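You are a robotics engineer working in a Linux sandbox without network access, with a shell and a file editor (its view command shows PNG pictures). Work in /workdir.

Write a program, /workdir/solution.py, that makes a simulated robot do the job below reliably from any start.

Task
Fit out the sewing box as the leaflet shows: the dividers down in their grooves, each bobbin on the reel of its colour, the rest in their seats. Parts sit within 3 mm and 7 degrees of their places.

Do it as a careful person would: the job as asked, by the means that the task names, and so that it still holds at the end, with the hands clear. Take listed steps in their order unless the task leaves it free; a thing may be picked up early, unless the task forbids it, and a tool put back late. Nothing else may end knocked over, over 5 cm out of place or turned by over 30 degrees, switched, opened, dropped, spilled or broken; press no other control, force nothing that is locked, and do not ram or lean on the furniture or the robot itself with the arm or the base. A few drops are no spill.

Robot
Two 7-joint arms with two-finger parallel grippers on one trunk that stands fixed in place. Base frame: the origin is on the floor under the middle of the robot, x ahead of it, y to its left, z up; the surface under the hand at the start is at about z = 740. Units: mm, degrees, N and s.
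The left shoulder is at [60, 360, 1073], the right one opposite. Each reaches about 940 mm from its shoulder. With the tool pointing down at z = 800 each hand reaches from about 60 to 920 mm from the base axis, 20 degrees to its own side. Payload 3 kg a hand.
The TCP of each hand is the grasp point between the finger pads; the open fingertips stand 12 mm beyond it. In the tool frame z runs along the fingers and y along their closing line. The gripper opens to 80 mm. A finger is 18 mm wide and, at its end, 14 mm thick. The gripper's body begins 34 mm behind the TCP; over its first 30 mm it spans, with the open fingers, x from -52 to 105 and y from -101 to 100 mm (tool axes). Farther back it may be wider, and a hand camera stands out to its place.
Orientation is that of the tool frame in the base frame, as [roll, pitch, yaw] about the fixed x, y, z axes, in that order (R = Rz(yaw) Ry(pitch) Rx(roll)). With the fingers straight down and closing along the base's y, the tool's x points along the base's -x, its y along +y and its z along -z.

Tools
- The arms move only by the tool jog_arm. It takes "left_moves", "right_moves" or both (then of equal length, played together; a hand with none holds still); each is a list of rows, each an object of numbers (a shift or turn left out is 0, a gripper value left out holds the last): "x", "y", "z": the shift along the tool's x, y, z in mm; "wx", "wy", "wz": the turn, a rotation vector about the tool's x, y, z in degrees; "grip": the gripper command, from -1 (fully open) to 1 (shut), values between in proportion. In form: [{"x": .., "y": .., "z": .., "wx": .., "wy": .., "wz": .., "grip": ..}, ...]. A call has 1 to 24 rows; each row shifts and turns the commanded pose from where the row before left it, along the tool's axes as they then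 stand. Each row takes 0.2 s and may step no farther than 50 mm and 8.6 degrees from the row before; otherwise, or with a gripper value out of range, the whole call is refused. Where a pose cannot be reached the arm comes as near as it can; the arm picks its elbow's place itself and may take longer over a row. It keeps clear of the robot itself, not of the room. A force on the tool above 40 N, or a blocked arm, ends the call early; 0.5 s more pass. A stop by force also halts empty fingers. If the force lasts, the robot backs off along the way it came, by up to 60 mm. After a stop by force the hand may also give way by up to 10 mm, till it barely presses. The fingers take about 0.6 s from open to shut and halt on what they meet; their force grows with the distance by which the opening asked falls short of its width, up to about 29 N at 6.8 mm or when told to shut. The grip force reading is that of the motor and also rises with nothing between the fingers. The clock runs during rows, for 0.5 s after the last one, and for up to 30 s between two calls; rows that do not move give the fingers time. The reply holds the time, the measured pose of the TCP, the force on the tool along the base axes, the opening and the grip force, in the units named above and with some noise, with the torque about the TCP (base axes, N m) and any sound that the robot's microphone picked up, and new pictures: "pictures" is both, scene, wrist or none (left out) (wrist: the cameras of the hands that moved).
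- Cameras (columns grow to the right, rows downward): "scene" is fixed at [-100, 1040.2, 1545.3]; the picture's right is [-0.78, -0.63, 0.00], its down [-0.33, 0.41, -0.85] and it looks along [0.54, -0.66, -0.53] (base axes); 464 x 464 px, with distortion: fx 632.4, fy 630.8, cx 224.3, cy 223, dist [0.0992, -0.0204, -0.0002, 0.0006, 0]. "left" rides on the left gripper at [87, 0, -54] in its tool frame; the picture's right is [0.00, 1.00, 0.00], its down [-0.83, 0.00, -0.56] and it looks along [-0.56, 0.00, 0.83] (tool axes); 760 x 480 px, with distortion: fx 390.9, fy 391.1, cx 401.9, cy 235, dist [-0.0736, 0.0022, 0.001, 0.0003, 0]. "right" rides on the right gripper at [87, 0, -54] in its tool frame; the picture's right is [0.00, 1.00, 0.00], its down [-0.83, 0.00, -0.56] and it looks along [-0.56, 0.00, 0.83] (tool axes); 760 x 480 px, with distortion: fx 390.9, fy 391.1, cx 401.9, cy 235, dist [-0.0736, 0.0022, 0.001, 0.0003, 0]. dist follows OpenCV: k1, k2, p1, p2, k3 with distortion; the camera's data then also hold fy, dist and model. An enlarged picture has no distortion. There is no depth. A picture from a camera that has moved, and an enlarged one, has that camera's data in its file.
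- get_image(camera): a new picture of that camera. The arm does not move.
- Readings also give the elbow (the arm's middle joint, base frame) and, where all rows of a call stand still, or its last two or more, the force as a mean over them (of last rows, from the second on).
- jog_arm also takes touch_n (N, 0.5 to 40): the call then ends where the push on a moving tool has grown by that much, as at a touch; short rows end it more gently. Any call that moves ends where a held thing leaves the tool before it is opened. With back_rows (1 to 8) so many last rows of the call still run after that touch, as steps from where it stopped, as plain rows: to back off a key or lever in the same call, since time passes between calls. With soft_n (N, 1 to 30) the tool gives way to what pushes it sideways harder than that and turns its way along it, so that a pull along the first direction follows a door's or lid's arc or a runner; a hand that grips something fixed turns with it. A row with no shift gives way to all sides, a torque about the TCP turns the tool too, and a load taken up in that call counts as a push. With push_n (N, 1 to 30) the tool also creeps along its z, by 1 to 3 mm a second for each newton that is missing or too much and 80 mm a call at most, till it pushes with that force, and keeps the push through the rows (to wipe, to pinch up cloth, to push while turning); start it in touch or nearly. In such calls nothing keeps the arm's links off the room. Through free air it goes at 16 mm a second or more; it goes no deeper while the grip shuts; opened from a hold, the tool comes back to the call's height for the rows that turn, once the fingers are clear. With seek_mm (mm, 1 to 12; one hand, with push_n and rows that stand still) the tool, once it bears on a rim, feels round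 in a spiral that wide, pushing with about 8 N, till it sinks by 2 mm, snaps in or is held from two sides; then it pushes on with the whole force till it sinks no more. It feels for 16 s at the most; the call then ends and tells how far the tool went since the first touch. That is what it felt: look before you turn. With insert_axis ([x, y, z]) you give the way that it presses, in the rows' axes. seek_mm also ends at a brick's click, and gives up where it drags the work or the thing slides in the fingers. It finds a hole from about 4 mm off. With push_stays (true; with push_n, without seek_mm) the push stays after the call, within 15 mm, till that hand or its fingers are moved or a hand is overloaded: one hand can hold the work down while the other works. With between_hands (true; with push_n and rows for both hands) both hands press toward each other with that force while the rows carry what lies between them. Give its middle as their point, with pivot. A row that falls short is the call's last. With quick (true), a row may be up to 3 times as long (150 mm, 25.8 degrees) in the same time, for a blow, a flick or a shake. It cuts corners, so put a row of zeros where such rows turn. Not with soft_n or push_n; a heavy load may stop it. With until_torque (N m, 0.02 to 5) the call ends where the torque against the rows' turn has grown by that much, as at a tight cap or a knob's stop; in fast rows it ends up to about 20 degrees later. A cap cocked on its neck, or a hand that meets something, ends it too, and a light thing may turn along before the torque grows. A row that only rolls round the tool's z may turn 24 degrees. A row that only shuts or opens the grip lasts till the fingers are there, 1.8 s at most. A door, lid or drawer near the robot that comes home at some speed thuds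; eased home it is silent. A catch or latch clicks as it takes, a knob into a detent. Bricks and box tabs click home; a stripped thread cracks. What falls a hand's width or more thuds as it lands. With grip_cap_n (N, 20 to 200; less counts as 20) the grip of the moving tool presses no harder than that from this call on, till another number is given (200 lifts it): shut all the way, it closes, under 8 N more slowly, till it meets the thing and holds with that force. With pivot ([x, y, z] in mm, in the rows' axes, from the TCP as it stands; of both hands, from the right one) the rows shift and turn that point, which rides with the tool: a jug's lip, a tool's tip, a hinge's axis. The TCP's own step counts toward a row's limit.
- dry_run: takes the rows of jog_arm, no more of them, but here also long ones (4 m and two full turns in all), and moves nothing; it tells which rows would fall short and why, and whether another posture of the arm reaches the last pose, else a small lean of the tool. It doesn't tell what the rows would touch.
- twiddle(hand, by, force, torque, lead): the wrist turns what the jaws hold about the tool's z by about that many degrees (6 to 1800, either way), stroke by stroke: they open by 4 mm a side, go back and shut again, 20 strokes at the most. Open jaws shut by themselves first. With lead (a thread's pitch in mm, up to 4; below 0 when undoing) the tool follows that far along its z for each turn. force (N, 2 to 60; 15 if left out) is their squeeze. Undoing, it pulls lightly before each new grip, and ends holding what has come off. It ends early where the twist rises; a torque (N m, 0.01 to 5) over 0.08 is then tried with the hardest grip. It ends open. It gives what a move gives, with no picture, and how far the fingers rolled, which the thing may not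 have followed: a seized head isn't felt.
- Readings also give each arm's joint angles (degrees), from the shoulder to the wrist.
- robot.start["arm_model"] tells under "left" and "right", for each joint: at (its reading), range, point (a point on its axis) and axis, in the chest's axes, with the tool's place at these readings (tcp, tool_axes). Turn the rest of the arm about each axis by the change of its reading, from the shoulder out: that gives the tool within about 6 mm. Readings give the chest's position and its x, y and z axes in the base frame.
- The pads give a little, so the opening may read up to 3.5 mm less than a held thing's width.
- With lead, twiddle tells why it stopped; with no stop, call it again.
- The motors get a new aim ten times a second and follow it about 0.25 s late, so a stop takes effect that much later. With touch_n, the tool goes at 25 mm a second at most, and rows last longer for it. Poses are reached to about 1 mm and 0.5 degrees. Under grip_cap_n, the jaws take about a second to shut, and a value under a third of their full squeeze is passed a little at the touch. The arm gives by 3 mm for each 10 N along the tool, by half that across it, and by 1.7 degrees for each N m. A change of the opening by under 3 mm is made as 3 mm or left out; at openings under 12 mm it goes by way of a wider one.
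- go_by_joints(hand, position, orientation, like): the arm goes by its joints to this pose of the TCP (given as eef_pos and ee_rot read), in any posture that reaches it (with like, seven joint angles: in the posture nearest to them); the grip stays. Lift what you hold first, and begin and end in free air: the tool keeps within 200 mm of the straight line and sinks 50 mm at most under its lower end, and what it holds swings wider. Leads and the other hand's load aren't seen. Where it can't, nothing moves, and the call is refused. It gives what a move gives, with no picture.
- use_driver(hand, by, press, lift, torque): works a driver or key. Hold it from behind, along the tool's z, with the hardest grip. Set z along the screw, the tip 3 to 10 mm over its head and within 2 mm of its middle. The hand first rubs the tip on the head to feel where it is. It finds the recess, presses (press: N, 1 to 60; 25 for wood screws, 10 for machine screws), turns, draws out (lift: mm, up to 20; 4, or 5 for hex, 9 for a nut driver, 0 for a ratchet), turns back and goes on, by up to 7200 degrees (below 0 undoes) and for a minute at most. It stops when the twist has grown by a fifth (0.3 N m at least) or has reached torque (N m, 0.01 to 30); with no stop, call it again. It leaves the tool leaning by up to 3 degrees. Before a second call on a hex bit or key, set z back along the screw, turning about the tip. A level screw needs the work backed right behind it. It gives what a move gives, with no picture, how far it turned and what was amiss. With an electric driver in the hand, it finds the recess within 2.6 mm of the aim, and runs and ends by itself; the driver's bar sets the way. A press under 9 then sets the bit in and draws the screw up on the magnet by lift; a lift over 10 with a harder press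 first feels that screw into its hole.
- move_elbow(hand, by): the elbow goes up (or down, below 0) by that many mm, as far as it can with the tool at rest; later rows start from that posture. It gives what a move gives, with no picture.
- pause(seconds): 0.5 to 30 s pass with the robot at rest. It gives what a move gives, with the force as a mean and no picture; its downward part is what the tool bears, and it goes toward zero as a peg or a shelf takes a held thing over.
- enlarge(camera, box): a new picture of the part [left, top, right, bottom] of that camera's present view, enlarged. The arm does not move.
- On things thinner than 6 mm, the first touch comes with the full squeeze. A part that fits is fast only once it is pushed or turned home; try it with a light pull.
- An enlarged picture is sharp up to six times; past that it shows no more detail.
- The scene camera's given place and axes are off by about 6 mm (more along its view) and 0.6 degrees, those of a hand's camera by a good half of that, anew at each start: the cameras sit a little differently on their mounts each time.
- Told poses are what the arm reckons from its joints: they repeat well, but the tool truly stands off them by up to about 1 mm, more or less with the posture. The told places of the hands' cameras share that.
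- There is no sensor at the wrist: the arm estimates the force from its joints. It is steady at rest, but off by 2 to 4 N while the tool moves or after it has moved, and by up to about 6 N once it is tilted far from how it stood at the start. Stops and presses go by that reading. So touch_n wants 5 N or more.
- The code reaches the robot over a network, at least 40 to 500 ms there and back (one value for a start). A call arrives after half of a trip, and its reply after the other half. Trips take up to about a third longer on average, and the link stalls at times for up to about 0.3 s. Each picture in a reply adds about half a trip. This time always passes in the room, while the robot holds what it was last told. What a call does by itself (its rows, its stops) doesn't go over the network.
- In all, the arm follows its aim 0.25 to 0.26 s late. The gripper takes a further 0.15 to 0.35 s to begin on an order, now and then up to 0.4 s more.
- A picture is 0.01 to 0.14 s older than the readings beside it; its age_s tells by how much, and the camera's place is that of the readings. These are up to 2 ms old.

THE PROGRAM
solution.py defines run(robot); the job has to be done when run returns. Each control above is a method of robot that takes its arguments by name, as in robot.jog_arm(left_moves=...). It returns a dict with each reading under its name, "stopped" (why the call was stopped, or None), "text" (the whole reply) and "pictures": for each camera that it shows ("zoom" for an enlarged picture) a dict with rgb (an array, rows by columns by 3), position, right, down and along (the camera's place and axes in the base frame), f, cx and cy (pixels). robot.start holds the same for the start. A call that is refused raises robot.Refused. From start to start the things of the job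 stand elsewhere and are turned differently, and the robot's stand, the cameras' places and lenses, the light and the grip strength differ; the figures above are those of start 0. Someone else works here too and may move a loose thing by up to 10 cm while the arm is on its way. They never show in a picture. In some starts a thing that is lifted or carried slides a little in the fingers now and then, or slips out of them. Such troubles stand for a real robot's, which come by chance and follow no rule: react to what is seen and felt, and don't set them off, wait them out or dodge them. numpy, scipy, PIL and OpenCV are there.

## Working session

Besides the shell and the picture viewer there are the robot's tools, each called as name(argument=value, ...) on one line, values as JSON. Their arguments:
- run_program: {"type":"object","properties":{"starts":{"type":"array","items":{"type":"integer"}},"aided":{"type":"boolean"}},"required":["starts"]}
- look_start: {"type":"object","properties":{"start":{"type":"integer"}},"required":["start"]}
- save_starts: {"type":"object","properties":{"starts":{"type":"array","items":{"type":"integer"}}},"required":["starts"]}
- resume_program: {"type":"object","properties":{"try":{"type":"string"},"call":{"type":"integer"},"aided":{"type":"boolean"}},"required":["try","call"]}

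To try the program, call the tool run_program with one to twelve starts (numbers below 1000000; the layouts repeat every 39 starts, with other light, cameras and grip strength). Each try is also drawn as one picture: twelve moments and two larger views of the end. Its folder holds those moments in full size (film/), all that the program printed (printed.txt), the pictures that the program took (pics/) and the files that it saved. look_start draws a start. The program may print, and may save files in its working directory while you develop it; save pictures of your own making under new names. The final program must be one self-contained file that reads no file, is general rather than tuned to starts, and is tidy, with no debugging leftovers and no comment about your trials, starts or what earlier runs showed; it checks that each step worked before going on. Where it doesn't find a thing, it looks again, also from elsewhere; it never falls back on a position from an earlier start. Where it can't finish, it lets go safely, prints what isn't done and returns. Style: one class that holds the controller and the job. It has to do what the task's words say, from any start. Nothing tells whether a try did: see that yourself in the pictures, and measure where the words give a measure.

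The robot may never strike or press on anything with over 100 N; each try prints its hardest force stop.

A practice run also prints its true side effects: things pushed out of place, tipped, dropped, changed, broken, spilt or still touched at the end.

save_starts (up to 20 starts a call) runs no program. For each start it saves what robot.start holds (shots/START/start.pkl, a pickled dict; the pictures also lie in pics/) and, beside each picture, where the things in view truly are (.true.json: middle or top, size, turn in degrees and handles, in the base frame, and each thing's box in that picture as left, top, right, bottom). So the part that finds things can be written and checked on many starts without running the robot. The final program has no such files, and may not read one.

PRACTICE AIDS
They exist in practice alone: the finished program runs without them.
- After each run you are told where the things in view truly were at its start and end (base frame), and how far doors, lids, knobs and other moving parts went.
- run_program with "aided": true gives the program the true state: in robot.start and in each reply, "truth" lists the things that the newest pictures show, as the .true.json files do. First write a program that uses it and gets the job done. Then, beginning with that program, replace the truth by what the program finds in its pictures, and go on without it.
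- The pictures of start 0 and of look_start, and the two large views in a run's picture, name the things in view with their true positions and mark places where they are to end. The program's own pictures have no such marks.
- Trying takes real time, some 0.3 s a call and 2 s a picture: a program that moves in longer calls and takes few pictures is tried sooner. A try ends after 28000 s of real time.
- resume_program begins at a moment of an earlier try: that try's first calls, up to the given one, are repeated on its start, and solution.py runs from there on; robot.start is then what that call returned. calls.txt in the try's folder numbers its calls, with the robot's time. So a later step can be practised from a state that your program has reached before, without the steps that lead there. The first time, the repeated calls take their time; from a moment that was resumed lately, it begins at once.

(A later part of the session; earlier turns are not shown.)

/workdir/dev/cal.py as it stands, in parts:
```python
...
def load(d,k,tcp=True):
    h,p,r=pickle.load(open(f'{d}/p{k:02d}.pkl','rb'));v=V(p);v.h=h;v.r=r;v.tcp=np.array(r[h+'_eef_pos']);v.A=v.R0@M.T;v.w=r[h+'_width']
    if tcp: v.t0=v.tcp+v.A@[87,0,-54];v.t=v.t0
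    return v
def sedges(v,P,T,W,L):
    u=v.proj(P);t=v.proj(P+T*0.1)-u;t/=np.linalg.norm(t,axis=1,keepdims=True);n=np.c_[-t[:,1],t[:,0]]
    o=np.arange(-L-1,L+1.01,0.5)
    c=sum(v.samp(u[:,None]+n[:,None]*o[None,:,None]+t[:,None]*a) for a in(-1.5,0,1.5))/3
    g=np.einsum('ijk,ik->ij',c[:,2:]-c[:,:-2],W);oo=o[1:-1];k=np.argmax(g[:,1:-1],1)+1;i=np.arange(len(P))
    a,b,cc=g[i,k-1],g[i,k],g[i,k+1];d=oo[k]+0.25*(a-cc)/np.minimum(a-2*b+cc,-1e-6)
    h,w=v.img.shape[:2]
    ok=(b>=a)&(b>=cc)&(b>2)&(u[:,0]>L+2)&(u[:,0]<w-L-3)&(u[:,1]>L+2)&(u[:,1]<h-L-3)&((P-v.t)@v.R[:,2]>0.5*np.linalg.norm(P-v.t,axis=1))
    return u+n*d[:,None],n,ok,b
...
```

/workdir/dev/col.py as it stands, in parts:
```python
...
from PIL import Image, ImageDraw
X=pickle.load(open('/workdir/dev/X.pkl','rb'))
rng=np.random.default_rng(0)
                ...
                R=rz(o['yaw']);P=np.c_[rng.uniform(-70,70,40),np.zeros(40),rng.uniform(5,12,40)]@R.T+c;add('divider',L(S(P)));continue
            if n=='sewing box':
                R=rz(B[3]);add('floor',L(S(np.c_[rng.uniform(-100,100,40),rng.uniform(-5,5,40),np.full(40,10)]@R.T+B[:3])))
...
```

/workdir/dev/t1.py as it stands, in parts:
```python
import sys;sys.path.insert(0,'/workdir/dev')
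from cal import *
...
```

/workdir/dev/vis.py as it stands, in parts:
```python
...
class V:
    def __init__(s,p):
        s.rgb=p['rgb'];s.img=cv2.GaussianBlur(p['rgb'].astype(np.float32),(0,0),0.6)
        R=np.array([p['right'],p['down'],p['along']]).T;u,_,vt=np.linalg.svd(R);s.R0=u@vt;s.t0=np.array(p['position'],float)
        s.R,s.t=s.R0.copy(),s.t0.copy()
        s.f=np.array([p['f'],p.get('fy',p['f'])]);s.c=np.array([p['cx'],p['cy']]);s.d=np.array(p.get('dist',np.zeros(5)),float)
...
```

```bash
cd /workdir
mkdir -p src && cat > src/a_head.py <<'E'
"""Fit out the sewing box in the leaflet's order: dividers, reels, bobbins, then the rest.

Units are mm and degrees. A hand's pose is [x, y, z, yaw, pitch, roll], with the fingers
straight down at zero angles. A thing's frame is a 4 x 4 matrix with its origin in the middle
of its foot and its z pointing up.
"""
from itertools import product
from types import SimpleNamespace

import cv2
import numpy as np
from scipy.spatial.transform import Rotation

TABLE = 740.0
UP = np.array([0.0, 0.0, 1.0])
DOWN = np.diag([-1.0, 1.0, -1.0])
MAP_LOW, MAP_HIGH, MAP_STEP = np.array([220.0, -520.0]), np.array([1080.0, 760.0]), 2.5

# The arms, and the hand as blocks (x from, x to, y from, y to, lowest z) in the tool frame.
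SHOULDER = {"left": np.array([60.0, 360.0, 1073.0]), "right": np.array([60.0, -360.0, 1073.0])}
TWIST = {"left": (-195, 105), "right": (-105, 195)}
PARK = {"left": (400, 520, 1050, 0, 0, 0), "right": (400, -420, 1050, 0, 0, 0)}
LONGEST_STRETCH = 703.0
HAND_BLOCKS = ((-21, 21, 0, 102, -34), (-33, 33, 0, 102, -52), (-53, 0, 0, 18, -44),
               (0, 106, 0, 15, -34), (-55, 55, 0, 55, -95))
FINGER_BLOCKS = ((-9, 9, 0, 14, 12), (-10, 10, 0, 20, -4), (-11, 11, 0, 27, -11))
PAD_EDGES = (((8.93, 1, 11.9), (8.93, 9.46, 11.9)), ((8.93, 9.46, 11.9), (9.23, 9.34, -3.7)),
             ((9.23, 8, -3.7), (-7.7, 8, -3.7)), ((-7.7, 8, -3.7), (-7.7, 1, -3.7)))

# Each colour is a stretch of (log R/G, log B/G), counted from the colour of the table.
COLOURS = {
    "table": ((-0.02, 0.03), (0.03, -0.03)), "pale": ((0.13, -0.13), (0.23, -0.26)),
    "wood": ((0.33, -0.40), (0.47, -0.65)), "walnut": ((0.42, -0.28), (0.57, -0.48)),
    "red": ((0.70, -0.10), (1.40, -0.17)), "pink": ((0.45, 0.07), (0.60, 0.07)),
    "purple": ((0.22, 0.25), (0.55, 0.75)), "blue": ((-0.13, 0.14), (-0.35, 0.20)),
    "teal": ((-0.30, -0.13), (-1.00, -0.14)), "green": ((-0.10, -0.38), (-0.50, -0.75)),
    "yellow": ((0.26, -0.65), (0.33, -1.45)),
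}
LABEL = {name: index for index, name in enumerate(COLOURS)}

# The box, in its own frame.
BOX_OUTER, BOX_INNER, BOX_TOP, BOX_FLOOR, BOX_ROUNDING = (140, 85), (130.9, 75.9), 35.8, 10.0, 1.1
PIN_X = {"red": -109, "yellow": -68, "green": -20, "blue": 68, "purple": 109}
PIN_Y, PIN_RADIUS, PIN_TOP = 40, 2.5, 68
HOLDERS = {  # x, y, outer radius, top
    "needle tube": (20.5, 40, 11.7, 26), "thimble": (88, -39, 6.5, 26),
    "pincushion": (0, -39, 29, 16), "tape measure": (-88, -39, 26, 16),
}
DIVIDER_THICKNESS, DIVIDER_HEIGHT = 4.0, 26.0

# Round parts: the visible profile as (radius, height, colour up to here), the width between
# the pads, and the height of the TCP over the foot.
REEL = ((13.4, 0), (13.4, 2), (12.5, 2), (12.5, 38), (13.4, 38), (13.4, 40)), 27, 37
BOBBIN = ((10.3, 0), (10.3, 1.2), (9.6, 1.2), (9.6, 10.8), (10.3, 10.8), (10.3, 12)), 21, 14.5
OTHERS = {
    "thimble": (((7.4, 20, "pale"), (5, 21.1, "pale"), (2, 21.6, "pale")), 19, 19),
    "needle tube": (((6.7, 0, "pink"), (7.7, 1, "pink"), (7.7, 44, "pink"), (8.7, 44, "pale"),
                     (8.7, 61, "pale"), (5, 64, "pale")), 18, 53),
    "pincushion": (((25, 0, "wood"), (25, 12, "wood"), (23, 14, "red"), (26.5, 21, "red"),
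                    (27, 28, "red"), (24, 35, "red"), (17, 40, "red"), (8, 42.5, "red")), 54, 34),
    "tape measure": (((20, 0, "teal"), (22, 2, "teal"), (22, 18, "teal"), (20, 20, "teal")), 44, 20),
}


class SewingBoxJob:
    """The controller and the job."""

    def __init__(self, robot):
        self.robot = robot
        self.read = dict(robot.start)
        self.aim = {hand: np.zeros(6) for hand in SHOULDER}
        self.aim = {hand: self.measured(hand) for hand in SHOULDER}
        self.told_mount, self.mount, self.table_colour = {}, {}, {}
        for hand in SHOULDER:
            camera = self.camera_frame(robot.start["pictures"][hand])
            self.told_mount[hand] = np.linalg.inv(self.tool(self.aim[hand])) @ camera
            self.mount[hand] = self.told_mount[hand]
        self.palette = self.make_palette()
        self.parts = self.make_parts()
        self.box = None
        self.free_table = None
        self.clutter = np.zeros((0, 3))

    # ---------------------------------------------------------------- geometry

    @staticmethod
    def frame(origin, angles=(0, 0, 0)):
        out = np.eye(4)
        out[:3, :3] = Rotation.from_euler("ZYX", angles, degrees=True).as_matrix()
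        out[:3, 3] = origin
        return out

    def tool(self, pose):
        out = self.frame(pose[:3], pose[3:])
        out[:3, :3] = out[:3, :3] @ DOWN
        return out

    @staticmethod
    def carry(frame, points):
        return np.asarray(points, float) @ frame[:3, :3].T + frame[:3, 3]

    @staticmethod
    def nudged(frame, step, axes=np.eye(3)):
        """The frame shifted along the axes by step[:3] and turned about them by step[3:]."""
        out = frame.copy()
        out[:3, 3] += axes @ step[:3]
        out[:3, :3] = cv2.Rodrigues(np.radians(axes @ step[3:]))[0] @ frame[:3, :3]
        return out

    @staticmethod
    def heading(vector):
        return np.degrees(np.arctan2(vector[1], vector[0]))

    @staticmethod
    def ring(x, y, radius, z, count=36):
        angle = np.linspace(0, 2 * np.pi, count, endpoint=False)
        return np.c_[x + radius * np.cos(angle), y + radius * np.sin(angle), np.full(count, z)]

    # ---------------------------------------------------------------- the parts

    def make_parts(self):
        """All parts in the leaflet's order, each with its seat in the box's frame."""
        parts = [self.make_divider("long divider", 269, 0, 0),
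                 self.make_divider("first short divider", 159, -44, 90),
                 self.make_divider("second short divider", 159, 44, 90)]
        for kind, (profile, width, hold), level in (("reel", REEL, 0), ("bobbin", BOBBIN, 40)):
            for colour, x in PIN_X.items():
                painted = [(*corner, colour) for corner in profile]
                parts.append(self.make_round(f"{colour} {kind}", painted, width, hold,
                                             (x, PIN_Y, BOX_FLOOR + level), PIN_TOP))
        for name, (profile, width, hold) in OTHERS.items():
            x, y, _, top = HOLDERS[name]
            parts.append(self.make_round(name, profile, width, hold, (x, y, BOX_FLOOR), top))
        return parts

    def make_divider(self, name, length, x, yaw):
        along = np.linspace(-length / 2, length / 2, int(length / 4))
        points = np.array(list(product(along, (-DIVIDER_THICKNESS / 2, DIVIDER_THICKNESS / 2),
                                       np.linspace(0, DIVIDER_HEIGHT, 5))))
        return SimpleNamespace(name=name, round=False, length=length, points=points, hull=points,
                               width=DIVIDER_THICKNESS, hold=DIVIDER_HEIGHT + 1.5, entry=BOX_TOP,
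                               seat=self.frame((x, 0, BOX_FLOOR), (yaw, 0, 0)), frame=None, done=False)

    def make_round(self, name, profile, width, hold, seat, entry):
        corners = [(0, *profile[0][1:]), *profile, (0, *profile[-1][1:])]
        points, normals, labels = [], [], []
        for low, high in zip(corners, corners[1:]):
            rise = np.subtract(high[:2], low[:2])
            count = int(np.linalg.norm(rise) / 1.5) + 2
            for radius, z in np.linspace(low[:2], high[:2], count):
                points.append(self.ring(0, 0, radius, z, 72))
                normals.append(self.ring(0, 0, rise[1], -rise[0], 72) * radius / count)
                labels += [LABEL[high[2]]] * 72
        points = np.vstack(points)
        return SimpleNamespace(name=name, round=True, points=points, normals=np.vstack(normals),
                               labels=np.array(labels), hull=points[::7], width=width, hold=hold,
                               colour=LABEL[profile[len(profile) // 2 - 1][2]], entry=entry,
                               seat=self.frame(seat), frame=None, done=False)

E
cat > src/b_see.py <<'E'
    # ---------------------------------------------------------------- pictures

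    @staticmethod
    def make_palette():
        """The nearest colour's label for each point of a grid over the log colour ratios."""
        grid = np.moveaxis(np.mgrid[-128:128, -128:128], 0, -1) / 64
        gaps = []
        for start, end in np.array(list(COLOURS.values())):
            share = np.clip((grid - start) @ (end - start) / np.sum((end - start) ** 2), 0, 1)
            gaps.append(np.linalg.norm(grid - start - share[..., None] * (end - start), axis=-1))
        return np.argmin(gaps, axis=0).astype(np.uint8)

    @staticmethod
    def camera_frame(picture):
        left, _, right = np.linalg.svd(np.array([picture[k] for k in ("right", "down", "along")]).T)
        out = np.eye(4)
        out[:3, :3], out[:3, 3] = left @ right, picture["position"]
        return out

    def make_view(self, hand, picture):
        """A hand camera's picture with the tool's frame and a colour label for each pixel."""
        tool = self.camera_frame(picture) @ np.linalg.inv(self.told_mount[hand])
        tool[:3, 3] = self.read[hand + "_eef_pos"]
        rgb = picture["rgb"].astype(np.float32)
        view = SimpleNamespace(hand=hand, tool=tool, opening=self.read[hand + "_width"],
                               image=cv2.GaussianBlur(rgb, (0, 0), 0.6),
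                               focal=np.array([picture["f"], picture.get("fy", picture["f"])]),
                               centre=np.array([picture["cx"], picture["cy"]]),
                               dist=np.array(picture.get("dist", np.zeros(5)), float))
        logs = np.log(cv2.GaussianBlur(rgb, (0, 0), 1.0) + 4)
        ratios = logs[..., ::2] - logs[..., 1:2]
        spots = np.array(list(product(range(300, 850, 10), range(-380, 550, 10), [TABLE])))
        seen = self.sample(ratios, self.project(view, spots[self.visible(view, spots)]))
        known = self.table_colour.get(hand)
        if known is None:
            known = np.median(seen, axis=0)
        seen = seen[np.linalg.norm(seen - known, axis=1) < 0.09]
        self.table_colour[hand] = np.median(seen, axis=0) if len(seen) > 300 else known
        cell = np.clip(np.rint((ratios - self.table_colour[hand]) * 64) + 128, 0, 255).astype(int)
        view.labels = self.palette[cell[..., 0], cell[..., 1]]
        return view

    def camera(self, view):
        return view.tool @ self.mount[view.hand]

    def project(self, view, points):
        camera = self.camera(view)
        local = (points - camera[:3, 3]) @ camera[:3, :3]
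        x, y = np.moveaxis(local[..., :2] / np.maximum(local[..., 2:], 1), -1, 0)
        k1, k2, p1, p2, k3 = view.dist
        r2 = np.minimum(x * x + y * y, 3)
        gain = 1 + r2 * (k1 + r2 * (k2 + r2 * k3))
        bent = (x * gain + 2 * p1 * x * y + p2 * (r2 + 2 * x * x),
                y * gain + 2 * p2 * x * y + p1 * (r2 + 2 * y * y))
        return np.stack(bent, -1) * view.focal + view.centre

    def on_level(self, view, pixel, z):
        """Where the pixel's ray meets the height z."""
        flat = cv2.undistortPoints(((pixel - view.centre) / view.focal).reshape(1, 1, 2), np.eye(3), view.dist)
        camera = self.camera(view)
        ray = camera[:3, :3] @ np.r_[flat.ravel(), 1]
        return camera[:3, 3] + ray * (z - camera[2, 3]) / min(ray[2], -1e-3)

    def visible(self, view, points):
        """Which points lie in the picture and not behind a finger."""
        pixels = self.project(view, points)
        inside = np.all((pixels > 4) & (pixels < np.array(view.image.shape[1::-1]) - 5), axis=-1)
        eye = self.mount[view.hand][:3, 3]
        ray = (points - view.tool[:3, 3]) @ view.tool[:3, :3] - eye
        ahead = np.maximum(-ray[..., 0], 1e-6)
        low = eye[2] + ray[..., 2] * (eye[0] - 9) / ahead < 15
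        aside = np.abs(eye[1] + ray[..., 1] * np.minimum(1, (eye[0] + 9) / ahead)) > view.opening / 2 - 0.5
        return inside & ~(low & aside)

    @staticmethod
    def sample(image, pixels):
        index = np.clip(np.rint(pixels).astype(int), 0, np.array(image.shape[1::-1]) - 1)
        return image[index[..., 1], index[..., 0]]

    def top_view(self, views, z, colours):
        """A map of the level z: in what share of the views each cell shows one of the colours."""
        cells = self.map_cells(z)
        hits, looks = np.zeros((2, *cells.shape[:2]), np.float32)
        for view in views:
            seen = self.visible(view, cells)
            labels = self.sample(view.labels, self.project(view, cells))
            hits += seen & np.isin(labels, [LABEL[colour] for colour in colours])
            looks += seen
        return hits / np.maximum(looks, 1)

    @staticmethod
    def map_cells(z):
        x, y = np.meshgrid(*map(np.arange, MAP_LOW, MAP_HIGH, (MAP_STEP,) * 2), indexing="ij")
        return np.stack([x, y, np.full_like(x, z)], -1)

    def best_match(self, layers, z):
        """The level frame whose patches score best. A layer is (map, weight, patches), and a
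        patch is the band between two rectangles about the origin, given by their half sizes."""
        span = np.arange(-66, 67) * MAP_STEP
        best = (-np.inf, None)
        for yaw in np.arange(0, 180, 1.5):
            own = np.abs(np.stack(np.meshgrid(span, span, indexing="ij"), -1) @ self.frame(0, (yaw, 0, 0))[:2, :2])
            score = 0
            for image, patches in layers:
                kernel = 0
                for weight, outer, inner in patches:
                    patch = np.all(own < outer, -1) & ~np.all(own < inner, -1)
                    kernel = kernel + weight * patch / patch.sum()
                score = score + cv2.filter2D(image, -1, kernel, borderType=cv2.BORDER_CONSTANT)
            cell = np.unravel_index(np.argmax(score), score.shape)
            if score[cell] > best[0]:
                best = (score[cell], self.frame(np.r_[MAP_LOW + np.array(cell) * MAP_STEP, z], (yaw, 0, 0)))
        return best

    # ---------------------------------------------------------------- fitting edges

    @staticmethod
    def line(start, end, contrast, spacing=7):
        """Edge points as rows of place, direction and the change of colour across the edge."""
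        start, end = np.array(start, float), np.array(end, float)
        length = np.linalg.norm(end - start)
        share = np.linspace(0, 1, max(int(length / spacing), 5) + 2)[1:-1, None]
        rest = np.tile(np.r_[(end - start) / length, contrast], (len(share), 1))
        return np.c_[start + share * (end - start), rest]

    def edge_normals(self, view, points, directions):
        pixels = self.project(view, points)
        along = self.project(view, points + 0.05 * directions) - pixels
        along /= np.linalg.norm(along, axis=1, keepdims=True) + 1e-12
        return pixels, along, np.c_[-along[:, 1], along[:, 0]]

    def match_edges(self, view, frame, edges, reach):
        """Look for each edge within so many pixels; an edge without a given change of colour
        takes the one between both ends of its search. Returns points, pixels, normals, hits."""
        edges = edges[self.visible(view, self.carry(frame, edges[:, :3]))]
        if not len(edges):
            return edges[:, :3], edges[:, :2], edges[:, :2], np.zeros(0, bool)
        pixels, along, normals = self.edge_normals(view, self.carry(frame, edges[:, :3]),
                                                   edges[:, 3:6] @ frame[:3, :3].T)
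        offsets = np.arange(-reach - 1, reach + 1.1, 0.5)
        colours = 0
        for aside in (-1.5, 0, 1.5):
            spots = (pixels + aside * along)[:, None] + normals[:, None] * offsets[:, None]
            colours += cv2.remap(view.image, spots.astype(np.float32), None, cv2.INTER_LINEAR,
                                 borderMode=cv2.BORDER_REPLICATE) / 3
        change = colours[:, -1] - colours[:, 0]
        change -= 0.6 * change.mean(axis=1, keepdims=True)
        change /= np.linalg.norm(change, axis=1, keepdims=True) + 1e-6
        contrast = np.where(edges[:, 6:].any(axis=1, keepdims=True), edges[:, 6:], change)
        slope = np.einsum("ijk,ik->ij", colours[:, 2:] - colours[:, :-2], contrast)
        peak = np.argmax(slope[:, 1:-1], axis=1) + 1
        before, top, after = (slope[np.arange(len(peak)), peak + k] for k in (-1, 0, 1))
        shift = offsets[peak + 1] + 0.25 * (before - after) / np.minimum(before - 2 * top + after, -1e-6)
        hits = (top >= np.maximum(before, after)) & (top > 2)
        return edges[:, :3], pixels + normals * np.where(hits, shift, 0)[:, None], normals, hits

    def align(self, views, edges_of, frame, spread, reaches, axes=np.eye(3), calibrate=False):
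        """Move the frame, by about the spread along and about the axes, until its edges lie on
        those in the views. With calibrate, the camera's mount moves too and the finger pads
        count as edges. Returns the frame and the share of its edges that were met."""
        hand = views[0].hand
        mount = self.mount[hand]
        spread = np.r_[spread, calibrate * np.array([6, 6, 6, 1, 1, 1])].astype(float)
        free = np.flatnonzero(spread)
        step = np.zeros(12)

        def apply(step):
            self.mount[hand] = self.nudged(mount, step[6:])
            return self.nudged(frame, step[:6], axes)

        def misses(step):
            moved = apply(step)
            return np.concatenate([
                np.sum((self.project(view, self.carry(view.tool if pads else moved, points)) - pixels) * normals, 1)
                for view, pads, points, pixels, normals, _ in matches])

        for reach in reaches:
            moved = apply(step)
            matches = []
            for view in views:
                eye = self.carry(np.linalg.inv(moved), self.camera(view)[:3, 3])
                matches.append((view, False, *self.match_edges(view, moved, edges_of(view, moved, eye), reach)))
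                if calibrate:
                    wide = SimpleNamespace(**{**vars(view), "opening": np.inf})
                    matches.append((view, True, *self.match_edges(wide, view.tool, self.pad_edges(view), reach)))
            hits = np.concatenate([match[-1] for match in matches])
            for _ in range(3):
                miss = misses(step)
                slopes = np.stack([misses(step + 1e-3 * np.eye(12)[k]) - miss for k in free], 1) * 1e3
                weighted = slopes.T * hits / (1 + (4 * miss / reach) ** 2) / max(1, reach / 3)
                step[free] -= np.linalg.solve(weighted @ slopes + np.diag(spread[free] ** -2),
                                              weighted @ miss + step[free] / spread[free] ** 2)
        met = hits & (np.abs(misses(step)) < 1)
        return apply(step), met.sum() / max(len(met), 20)

    def pad_edges(self, view):
        lines = []
        for side, ends in product((1, -1), PAD_EDGES):
            ends = (np.array(ends) + [0, view.opening / 2, 0]) * [1, side, 1]
            lines.append(self.line(*ends[::-side], (0.33, 0.33, 0.33)))
        return np.vstack(lines)

    def box_edges(self, view, frame, eye):
        """The box's outline, the edge of its floor and its bare pins, as seen from the eye."""
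        lines = []
        for axis, sign in product((0, 1), (1, -1)):
            out = sign * np.eye(3)[axis]
            along = np.cross(UP, out) * BOX_OUTER[1 - axis]
            outer, inner, eye_out = BOX_OUTER[axis], BOX_INNER[axis], eye @ out

            def rounded(centre, z, side):
                ray = np.array([centre - eye_out, z - eye[2]])
                ray *= side * BOX_ROUNDING / np.linalg.norm(ray)
                return out * (centre - ray[1]) + UP * (z + ray[0])

            rim = BOX_TOP - BOX_ROUNDING
            middle = rounded(outer - BOX_ROUNDING, BOX_ROUNDING if eye_out > outer else rim, 1)
            lines.append(self.line(middle - along, middle + along, (-1, 0, 0.7)))
            middle = out * inner + UP * BOX_FLOOR if eye_out < inner else rounded(inner + BOX_ROUNDING, rim, -1)
            lines.append(self.line(middle - 0.87 * along, middle + 0.87 * along, (0.4, -1, 0)))
        taken = [part.seat[0, 3] for part in self.parts if part.done and part.entry == PIN_TOP]
        for x in set(PIN_X.values()) - set(taken):
            side = np.cross(UP, eye - (x, PIN_Y, 0))
            if np.linalg.norm(side) > 40:
                side *= PIN_RADIUS / np.linalg.norm(side)
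                low, high = np.array([(x, PIN_Y, 14), (x, PIN_Y, 60)])
                lines += [self.line(low + side, high + side, (-0.8, 0, 1)),
                          self.line(high - side, low - side, (-0.8, 0, 1))]
        return np.vstack(lines)

    def divider_edges(self, part, eye):
        """Those edges of the board that lie between a face in view and a hidden one."""
        half = np.array([part.length, DIVIDER_THICKNESS, DIVIDER_HEIGHT]) / 2
        middle = UP * half[2]
        lines = []
        for (a, b), (sign_a, sign_b) in product(((0, 1), (1, 2), (2, 0)), product((1, -1), repeat=2)):
            out_a, out_b = sign_a * np.eye(3)[a], sign_b * np.eye(3)[b]
            shows_a, shows_b = (eye - middle) @ out_a > half[a], (eye - middle) @ out_b > half[b]
            if shows_a != shows_b:
                along = np.cross(out_a, out_b) * half * (1 if shows_a else -1)
                centre = middle + (out_a + out_b) * half
                lines.append(self.line(centre - along, centre + along, (0, 0, 0), 4))
        return np.vstack(lines)

    def outline(self, part, view, frame):
        """Indices of the part's points on its outline in the view, in order round it."""
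        pixels = self.project(view, self.carry(frame, part.points))
        pixels -= pixels.mean(axis=0)
        pixels = pixels @ np.linalg.cholesky(np.linalg.inv(pixels.T @ pixels + np.eye(2)))
        sector = np.floor(np.arctan2(-pixels[:, 1], pixels[:, 0]) * 30 / np.pi)
        order = np.lexsort((np.sum(pixels ** 2, axis=1), sector))
        return order[np.r_[np.diff(sector[order]) > 0, True]]

    def part_edges(self, part):
        def edges_of(view, frame, eye):
            if not part.round:
                return self.divider_edges(part, eye)
            points = part.points[self.outline(part, view, frame)]
            return np.c_[points, np.roll(points, -1, 0) - np.roll(points, 1, 0), np.zeros_like(points)]
        return edges_of

    # ---------------------------------------------------------------- finding things

    def facing(self, part, view, frame):
        """How much of the view each of the part's points takes up."""
        eye = self.carry(np.linalg.inv(frame), self.camera(view)[:3, 3])
        return np.maximum(np.sum(part.normals * (eye - part.points), axis=1), 0)

    def likeness(self, part, frame, views):
        """Near 1 where the views show the part's colours within its outline and not around it."""
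        total = weight = 0
        points = self.carry(frame, part.points)
        for view in views:
            area = self.facing(part, view, frame)[::5]
            seen = area * self.visible(view, points[::5]) / area.sum()
            if seen.sum() < 0.3:
                continue
            right = self.sample(view.labels, self.project(view, points[::5])) == part.labels[::5]
            rim = self.outline(part, view, frame)
            pixels, _, normals = self.edge_normals(view, points[rim], points[np.roll(rim, -1)] - points[np.roll(rim, 1)])
            band = pixels + normals * np.array([2.5, 5])[:, None, None]
            spilt = (self.sample(view.labels, band) == part.labels[rim]) & self.visible(view, points[rim])
            total += seen @ right - seen.sum() * spilt.mean()
            weight += seen.sum()
        return total / max(weight, 0.8)

    def climb(self, part, frame, views, steps, axes=np.eye(3)):
        """Shift and turn the frame by ever smaller steps as long as the likeness grows."""
        best = self.likeness(part, frame, views)
        moves = [sign * row for row in np.diag(steps) if row.any() for sign in (1, -1)]
        for size in (1, 0.5, 0.25):
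            for _ in range(8):
                trials = [self.nudged(frame, size * move, axes) for move in moves]
                scores = [self.likeness(part, trial, views) for trial in trials]
                if max(scores) <= best:
                    break
                best, frame = max(scores), trials[np.argmax(scores)]
        return best, frame

    def guesses(self, part, view, stance):
        """Frames in the given stance that would put the part on a blob of its colour."""
        mask = cv2.morphologyEx((view.labels == part.colour).astype(np.uint8), cv2.MORPH_OPEN, np.ones((3, 3)))
        _, _, stats, centres = cv2.connectedComponentsWithStats(mask)
        own = part.labels == part.colour
        for centre in centres[1:][stats[1:, cv2.CC_STAT_AREA] > 25]:
            frame = stance.copy()
            middle = self.carry(frame, part.points[own].mean(axis=0))
            for _ in range(2):
                frame[:2, 3] += (self.on_level(view, centre, middle[2]) - middle)[:2]
                area = self.facing(part, view, frame) * own + 1e-9
                middle = self.carry(frame, area @ part.points / area.sum())
            if self.on_table(frame[:3, 3]):
                yield frame

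    def on_table(self, point):
        """Whether there is bare table close to the point, or the box."""
        cell = np.rint((point[:2] - MAP_LOW) / MAP_STEP).astype(int)
        return np.all((cell > 16) & (cell < np.array(self.free_table.shape) - 16)) and \
            self.free_table[cell[0] - 14:cell[0] + 15, cell[1] - 14:cell[1] + 15].any()

    def find_round(self, part, views):
        """The best place for a round part that stands on the table, and its likeness."""
        stance = self.frame((0, 0, TABLE))
        scored = [(self.likeness(part, frame, [view]), frame) for view in views for frame in self.guesses(part, view, stance)]
        chosen = []
        for score, frame in sorted(scored, key=lambda item: -item[0]):
            if score > 0.2 and len(chosen) < 6 and all(np.linalg.norm(frame - other) > 10 for other in chosen):
                chosen.append(frame)
        return max((self.climb(part, frame, views, (4, 4, 0, 0, 0, 0)) for frame in chosen),
                   key=lambda item: item[0], default=(0, None))

    def find_dividers(self, parts, views):
        """Find dividers that stand on edge by the streaks of their top edges."""
        top = TABLE + 6 + DIVIDER_HEIGHT
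        streaks = self.top_view(views, top - 3, ["wood"]) ** 2
        own = np.abs(self.carry(np.linalg.inv(self.box), self.map_cells(top))[..., :2])
        streaks[np.all(own < BOX_OUTER, axis=-1)] = 0
        for part in parts:
            half = part.length / 2
            patches = ((1, (half, 2), (0, 0)), (-0.6, (half, 16), (999, 7)), (-0.4, (half + 25, 2), (half + 5, 999)))
            score, frame = self.best_match([(streaks, patches)], top - DIVIDER_HEIGHT)
            part.frame = frame if score > 0.3 else None
            own = np.abs(self.carry(np.linalg.inv(frame), self.map_cells(top))[..., :2])
            streaks[np.all(own < (half + 10, 10), axis=-1)] = 0
            part.score = score

    def find_box(self, views):
        """Find the box by its dark rim round a pale floor; its rings tell which way it faces."""
        rim = self.top_view(views, TABLE + BOX_TOP - 5, ["walnut"])
        floor = self.top_view(views, TABLE + BOX_FLOOR, ["pale"])
        score, frame = self.best_match([(rim, [(1, (142, 87), (129, 74))]), (floor, [(1, (120, 65), (0, 0))])], TABLE)
        if score < 0.7:
            return None
        frame, _ = self.align(views, self.box_edges, frame, (20, 20, 0, 0, 0, 5), (10, 6, 4))
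        rings = np.vstack([self.ring(x, y, radius - 1.5 + more, top - 1) for x, y, radius, top in HOLDERS.values()
                           if radius > 20 for more in (-3, 0, 3)])

        def brass(frame):
            points = self.carry(frame, rings)
            return sum(np.sum(np.isin(self.sample(view.labels, self.project(view, points)),
                                      (LABEL["wood"], LABEL["yellow"])) & self.visible(view, points)) for view in views)

        self.dbg = score, brass(frame), brass(frame @ self.frame(0, (180, 0, 0)))
        return max((frame, frame @ self.frame(0, (180, 0, 0))), key=brass)

    def map_table(self, views):
        """Note where the table is bare. Any large unknown thing, such as the leaflet, is taken
        to rise from its edge as a steep slope."""
        self.free_table = self.top_view(views, TABLE, ["table"]) > 0.3
        cells = self.map_cells(TABLE)
        own = np.abs(self.carry(np.linalg.inv(self.box), cells)[..., :2])
        unknown = ~self.free_table & ~np.all(own < np.add(BOX_OUTER, 15), axis=-1)
        disc = cv2.getStructuringElement(cv2.MORPH_ELLIPSE, (31, 31))
        unknown = cv2.morphologyEx(unknown.astype(np.uint8), cv2.MORPH_OPEN, disc)
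        cells[..., 2] += np.minimum(1.6 * MAP_STEP * cv2.distanceTransform(unknown, cv2.DIST_L2, 5), 300)
        self.clutter = cells[::4, ::4][unknown[::4, ::4] > 0]

E
cat > src/c_move.py <<'E'
    # ---------------------------------------------------------------- moving

    def measured(self, hand):
        """The hand's pose as read, with its yaw counted on from the aim."""
        tool = Rotation.from_euler("xyz", self.read[hand + "_ee_rot"], degrees=True).as_matrix()
        angles = Rotation.from_matrix(tool @ DOWN).as_euler("ZYX", degrees=True)
        angles[0] += 360 * round((self.aim[hand][3] - angles[0]) / 360)
        return np.r_[self.read[hand + "_eef_pos"], angles]

E
cat > dev/off.py <<'E'
import sys,glob,pickle,time,numpy as np,cv2
np.set_printoptions(precision=2,suppress=True,linewidth=200)
src=''.join(open(f).read() for f in sorted(glob.glob('/workdir/src/*.py')))
S={};exec(compile(src,'core','exec'),S);globals().update({k:v for k,v in S.items() if not k.startswith('__')})
allt=pickle.load(open('/workdir/allt.pkl','rb'))
def job(s):
    return SewingBoxJob(SimpleNamespace(start=pickle.load(open(f'/workdir/shots/{s%39}/start.pkl','rb'))))
def view8(j,s,k):
    h,p,r=pickle.load(open(f'/workdir/runs/008_start{s}/p{k:02d}.pkl','rb'));j.read.update(r);return j.make_view(h,p)
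PAL=np.array([(90,120,150),(220,220,210),(200,160,100),(90,50,30),(230,30,30),(240,120,190),(110,40,200),(40,160,255),(0,190,170),(40,170,40),(250,230,0)],np.uint8)
E
cat > dev/t2.py <<'E'
import sys;sys.path.insert(0,'/workdir/dev')
from off import *
X=pickle.load(open('/workdir/dev/X.pkl','rb'))
for s in map(int,sys.argv[1:]):
    t0=time.time();j=job(s);V=[view8(j,s,k) for k in range(8)];t1=time.time()
    j.box=j.find_box(V);T=allt[s];b=T['sewing box']
    E=lambda f,c,y:np.r_[f[:2,3]-c[:2],(j.heading(f[:,0])-y+180)%360-180]
    print(s,'box',E(j.box,X[s][12:14],X[s][15]),np.array(j.dbg),end=' ');t2=time.time()
    for h,ks in(('left',(8,9,10)),('right',(15,16,17))):
        j.box,m=j.align([view8(j,s,k) for k in ks],j.box_edges,j.box,(10,10,.3,0,0,3),(12,8,5,3,2),calibrate=True)
        print(E(j.box,X[s][12:14],X[s][15]),round(j.box[2,3],2),round(m,2),end=' ')
    t3=time.time();j.map_table(V);j.find_dividers(j.parts[:3],V);t4=time.time();print()
    o=[]
    for p in j.parts[:3]:
        t=min((v for k,v in T.items() if 'divider' in k),key=lambda v:np.linalg.norm(v['centre'][:2]-p.frame[:2,3]))
        e=E(p.frame,t['centre'],t['yaw']);e[2]=(e[2]+90)%180-90;o.append(f"{t['name'][0]} {p.score:.2f} {e.round(1)}")
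    for p in j.parts[3:]:
        sc,f=j.find_round(p,V);n={'tape measure':'round tape measure'}.get(p.name,p.name.replace('reel','cotton reel'))
        o.append(f"{p.name[0]}{p.name.split()[-1][0]} {sc:.2f} "+('-' if f is None else f"{np.linalg.norm(f[:2,3]-T[n]['centre'][:2]):.0f}" if n in T else str(f[:2,3].round())))
    print('  ',' | '.join(o),np.diff([t0,t1,t2,t3,t4,time.time()]).round(1))
E
python3 dev/t2.py 0 4 9 10
```

```text
0 box [-3.68 -3.96 -0.28] [  1.71 126.   447.  ] [-0.14  0.03  0.06] 740.2 0.91 [ 0.07  0.06 -0.09] 739.97 0.9 
   l 0.70 [-3.  -0.5 -1. ] | s 0.88 [0.  0.5 0.5] | s 0.82 [-0.5  1.5 -1. ] | rr 0.85 0 | yr 0.89 2 | gr 0.94 0 | br 0.95 1 | pr 0.97 1 | rb 0.84 1 | yb 0.87 1 | gb 0.87 1 | bb 0.91 2 | pb 0.94 1 | tt 0.99 [702. -89.] | nt 0.90 0 | pp 0.73 [587. -12.] | tm 0.94 0 [0.1 1.5 0.2 2.4 8.2]
4 box [-2.94 -0.34  0.19] [  1.7 679.  143. ] [-0.14  0.29 -0.13] 739.69 0.9 [-0.18  0.31  0.2 ] 739.76 0.87 
   l 0.69 [-6.  -1.5 -1. ] | s 0.84 [ 0.  0. -1.] | s 0.83 [-182.5 -847.5  -17.5] | rr 0.87 1 | yr 0.88 2 | gr 0.94 1 | br 0.94 4 | pr 0.95 3 | rb 0.83 2 | yb 0.86 3 | gb 0.89 3 | bb 0.89 3 | pb 0.91 1 | tt 0.86 [618.  10.] | nt 0.86 2 | pp 0.70 [521.  19.] | tm 0.94 1 [0.1 1.4 0.2 2.4 8.1]
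9 box [ 3.35 -4.68 -0.57] [  1.61 148.   544.  ] [-0.03  0.19  0.04] 740.62 0.95 [ 0.03  0.41 -0.02] 740.31 0.94 
   l 0.88 [-4.5  0.5  1.5] | s 0.90 [-4.   1.5  0. ] | s 0.83 [-1.  0.  0.] | rr 0.86 1 | yr 0.88 1 | gr 0.94 1 | br 0.94 0 | pr 0.96 1 | rb 0.80 1 | yb 0.72 1 | gb 0.87 1 | bb 0.97 1 | pb 0.96 0 | tt 0.91 [865.  81.] | nt 0.91 0 | pp 0.72 [ 581. -300.] | tm 0.94 1 [0.1 1.4 0.2 2.4 7.3]
10 box [ 2.06  0.12 -0.25] [  1.74 169.   632.  ] [0.16 0.12 0.  ] 740.12 0.89 [-0.58 -0.19 -0.  ] 740.05 0.87 
   l 0.90 [-1.5  0.   0.5] | s 0.91 [0.  0.  0.5] | s 0.87 [4.  0.  0.5] | rr 0.88 1 | yr 0.86 1 | gr 0.94 1 | br 0.82 1 | pr 0.94 2 | rb 0.84 1 | yb 0.82 2 | gb 0.87 1 | bb 0.94 1 | pb 0.92 3 | tt 0.90 [478.   8.] | nt 0.77 2 | pp 0.70 [ 554. -143.] | tm 0.95 2 [ 0.1  1.5  0.2  2.5 10.7]
```

```bash
cd /workdir && python3 - <<'E'
import re
p='src/b_see.py';s=open(p).read()
s=s.replace('''        """Whether there is bare table close to the point, or the box."""
        cell = np.rint((point[:2] - MAP_LOW) / MAP_STEP).astype(int)
        return np.all((cell > 16) & (cell < np.array(self.free_table.shape) - 16)) and \\
            self.free_table[cell[0] - 14:cell[0] + 15, cell[1] - 14:cell[1] + 15].any()
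''','''        return self.sample(self.table.T, (point[:2] - MAP_LOW) / MAP_STEP)
''')
s=s.replace('''        streaks = self.top_view(views, top - 3, ["wood"]) ** 2
        own = np.abs(self.carry(np.linalg.inv(self.box), self.map_cells(top))[..., :2])
        streaks[np.all(own < BOX_OUTER, axis=-1)] = 0
''','''        streaks = self.top_view(views, top - 3, ["wood"]) ** 2 * (self.table & ~self.footprint(self.box, BOX_OUTER))
''')
s=s.replace('''            own = np.abs(self.carry(np.linalg.inv(frame), self.map_cells(top))[..., :2])
            streaks[np.all(own < (half + 10, 10), axis=-1)] = 0
''','''            streaks[self.footprint(frame, (half + 10, 10))] = 0
''')
s=s.replace('''    def best_match(''','''    def footprint(self, frame, half):
        return np.all(np.abs(self.carry(np.linalg.inv(frame), self.map_cells(TABLE))[..., :2]) < half, axis=-1)

    def best_match(''')
i=s.index('        self.free_table = self.top_view')
s=s[:i]+'''        bare = (self.top_view(views, TABLE, ["table"]) > 0.3) | self.footprint(self.box, np.add(BOX_OUTER, 15))
        bare = cv2.morphologyEx(bare.astype(np.uint8), cv2.MORPH_OPEN, np.ones((5, 5)))
        disc = cv2.getStructuringElement(cv2.MORPH_ELLIPSE, (61, 61))
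        _, pieces, stats, _ = cv2.connectedComponentsWithStats(bare)
        bare = (pieces == 1 + np.argmax(stats[1:, cv2.CC_STAT_AREA])).astype(np.uint8)
        self.table = cv2.morphologyEx(np.pad(bare, 31), cv2.MORPH_CLOSE, disc)[31:-31, 31:-31] > 0
        self.room = MAP_STEP * cv2.distanceTransform(np.pad(bare, 1), cv2.DIST_L2, 5)[1:-1, 1:-1]
        cells = self.map_cells(TABLE)
        depth = MAP_STEP * cv2.distanceTransform((~self.table).astype(np.uint8), cv2.DIST_L2, 5)
        cells[..., 2] += np.minimum(1.6 * depth, 300)
        self.clutter = cells[::4, ::4][~self.table[::4, ::4]]

'''
open(p,'w').write(s)
p='src/a_head.py';s=open(p).read()
s=s.replace("        self.free_table = None\n","        self.table = self.room = None\n        self.held = None\n")
open(p,'w').write(s)
E
cat > dev/t3.py <<'E'
import sys;sys.path.insert(0,'/workdir/dev')
from off import *
from PIL import Image
o=[]
for s in [0,4,9,10,14,20,24,25,26,27,29,32]:
    j=job(s);V=[view8(j,s,k) for k in range(8)];j.box=j.find_box(V);j.map_table(V)
    c=j.map_cells(TABLE);im=np.zeros(c.shape,np.uint8)
    for v in V[::-1]:
        m=j.visible(v,c);im[m]=j.sample(v.image,j.project(v,c))[m]
    for m,col in((j.table,(255,255,0)),(j.room>0,(255,0,0))):
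        cs,_=cv2.findContours(m.astype(np.uint8),cv2.RETR_LIST,cv2.CHAIN_APPROX_NONE);cv2.drawContours(im,cs,-1,col,1)
    o.append(im[::-1,::-1])
Image.fromarray(np.vstack([np.hstack(o[i:i+4]) for i in(0,4,8)])).save('/workdir/pics/a.png')
E
python3 dev/t3.py
```

```text
(no output)
```

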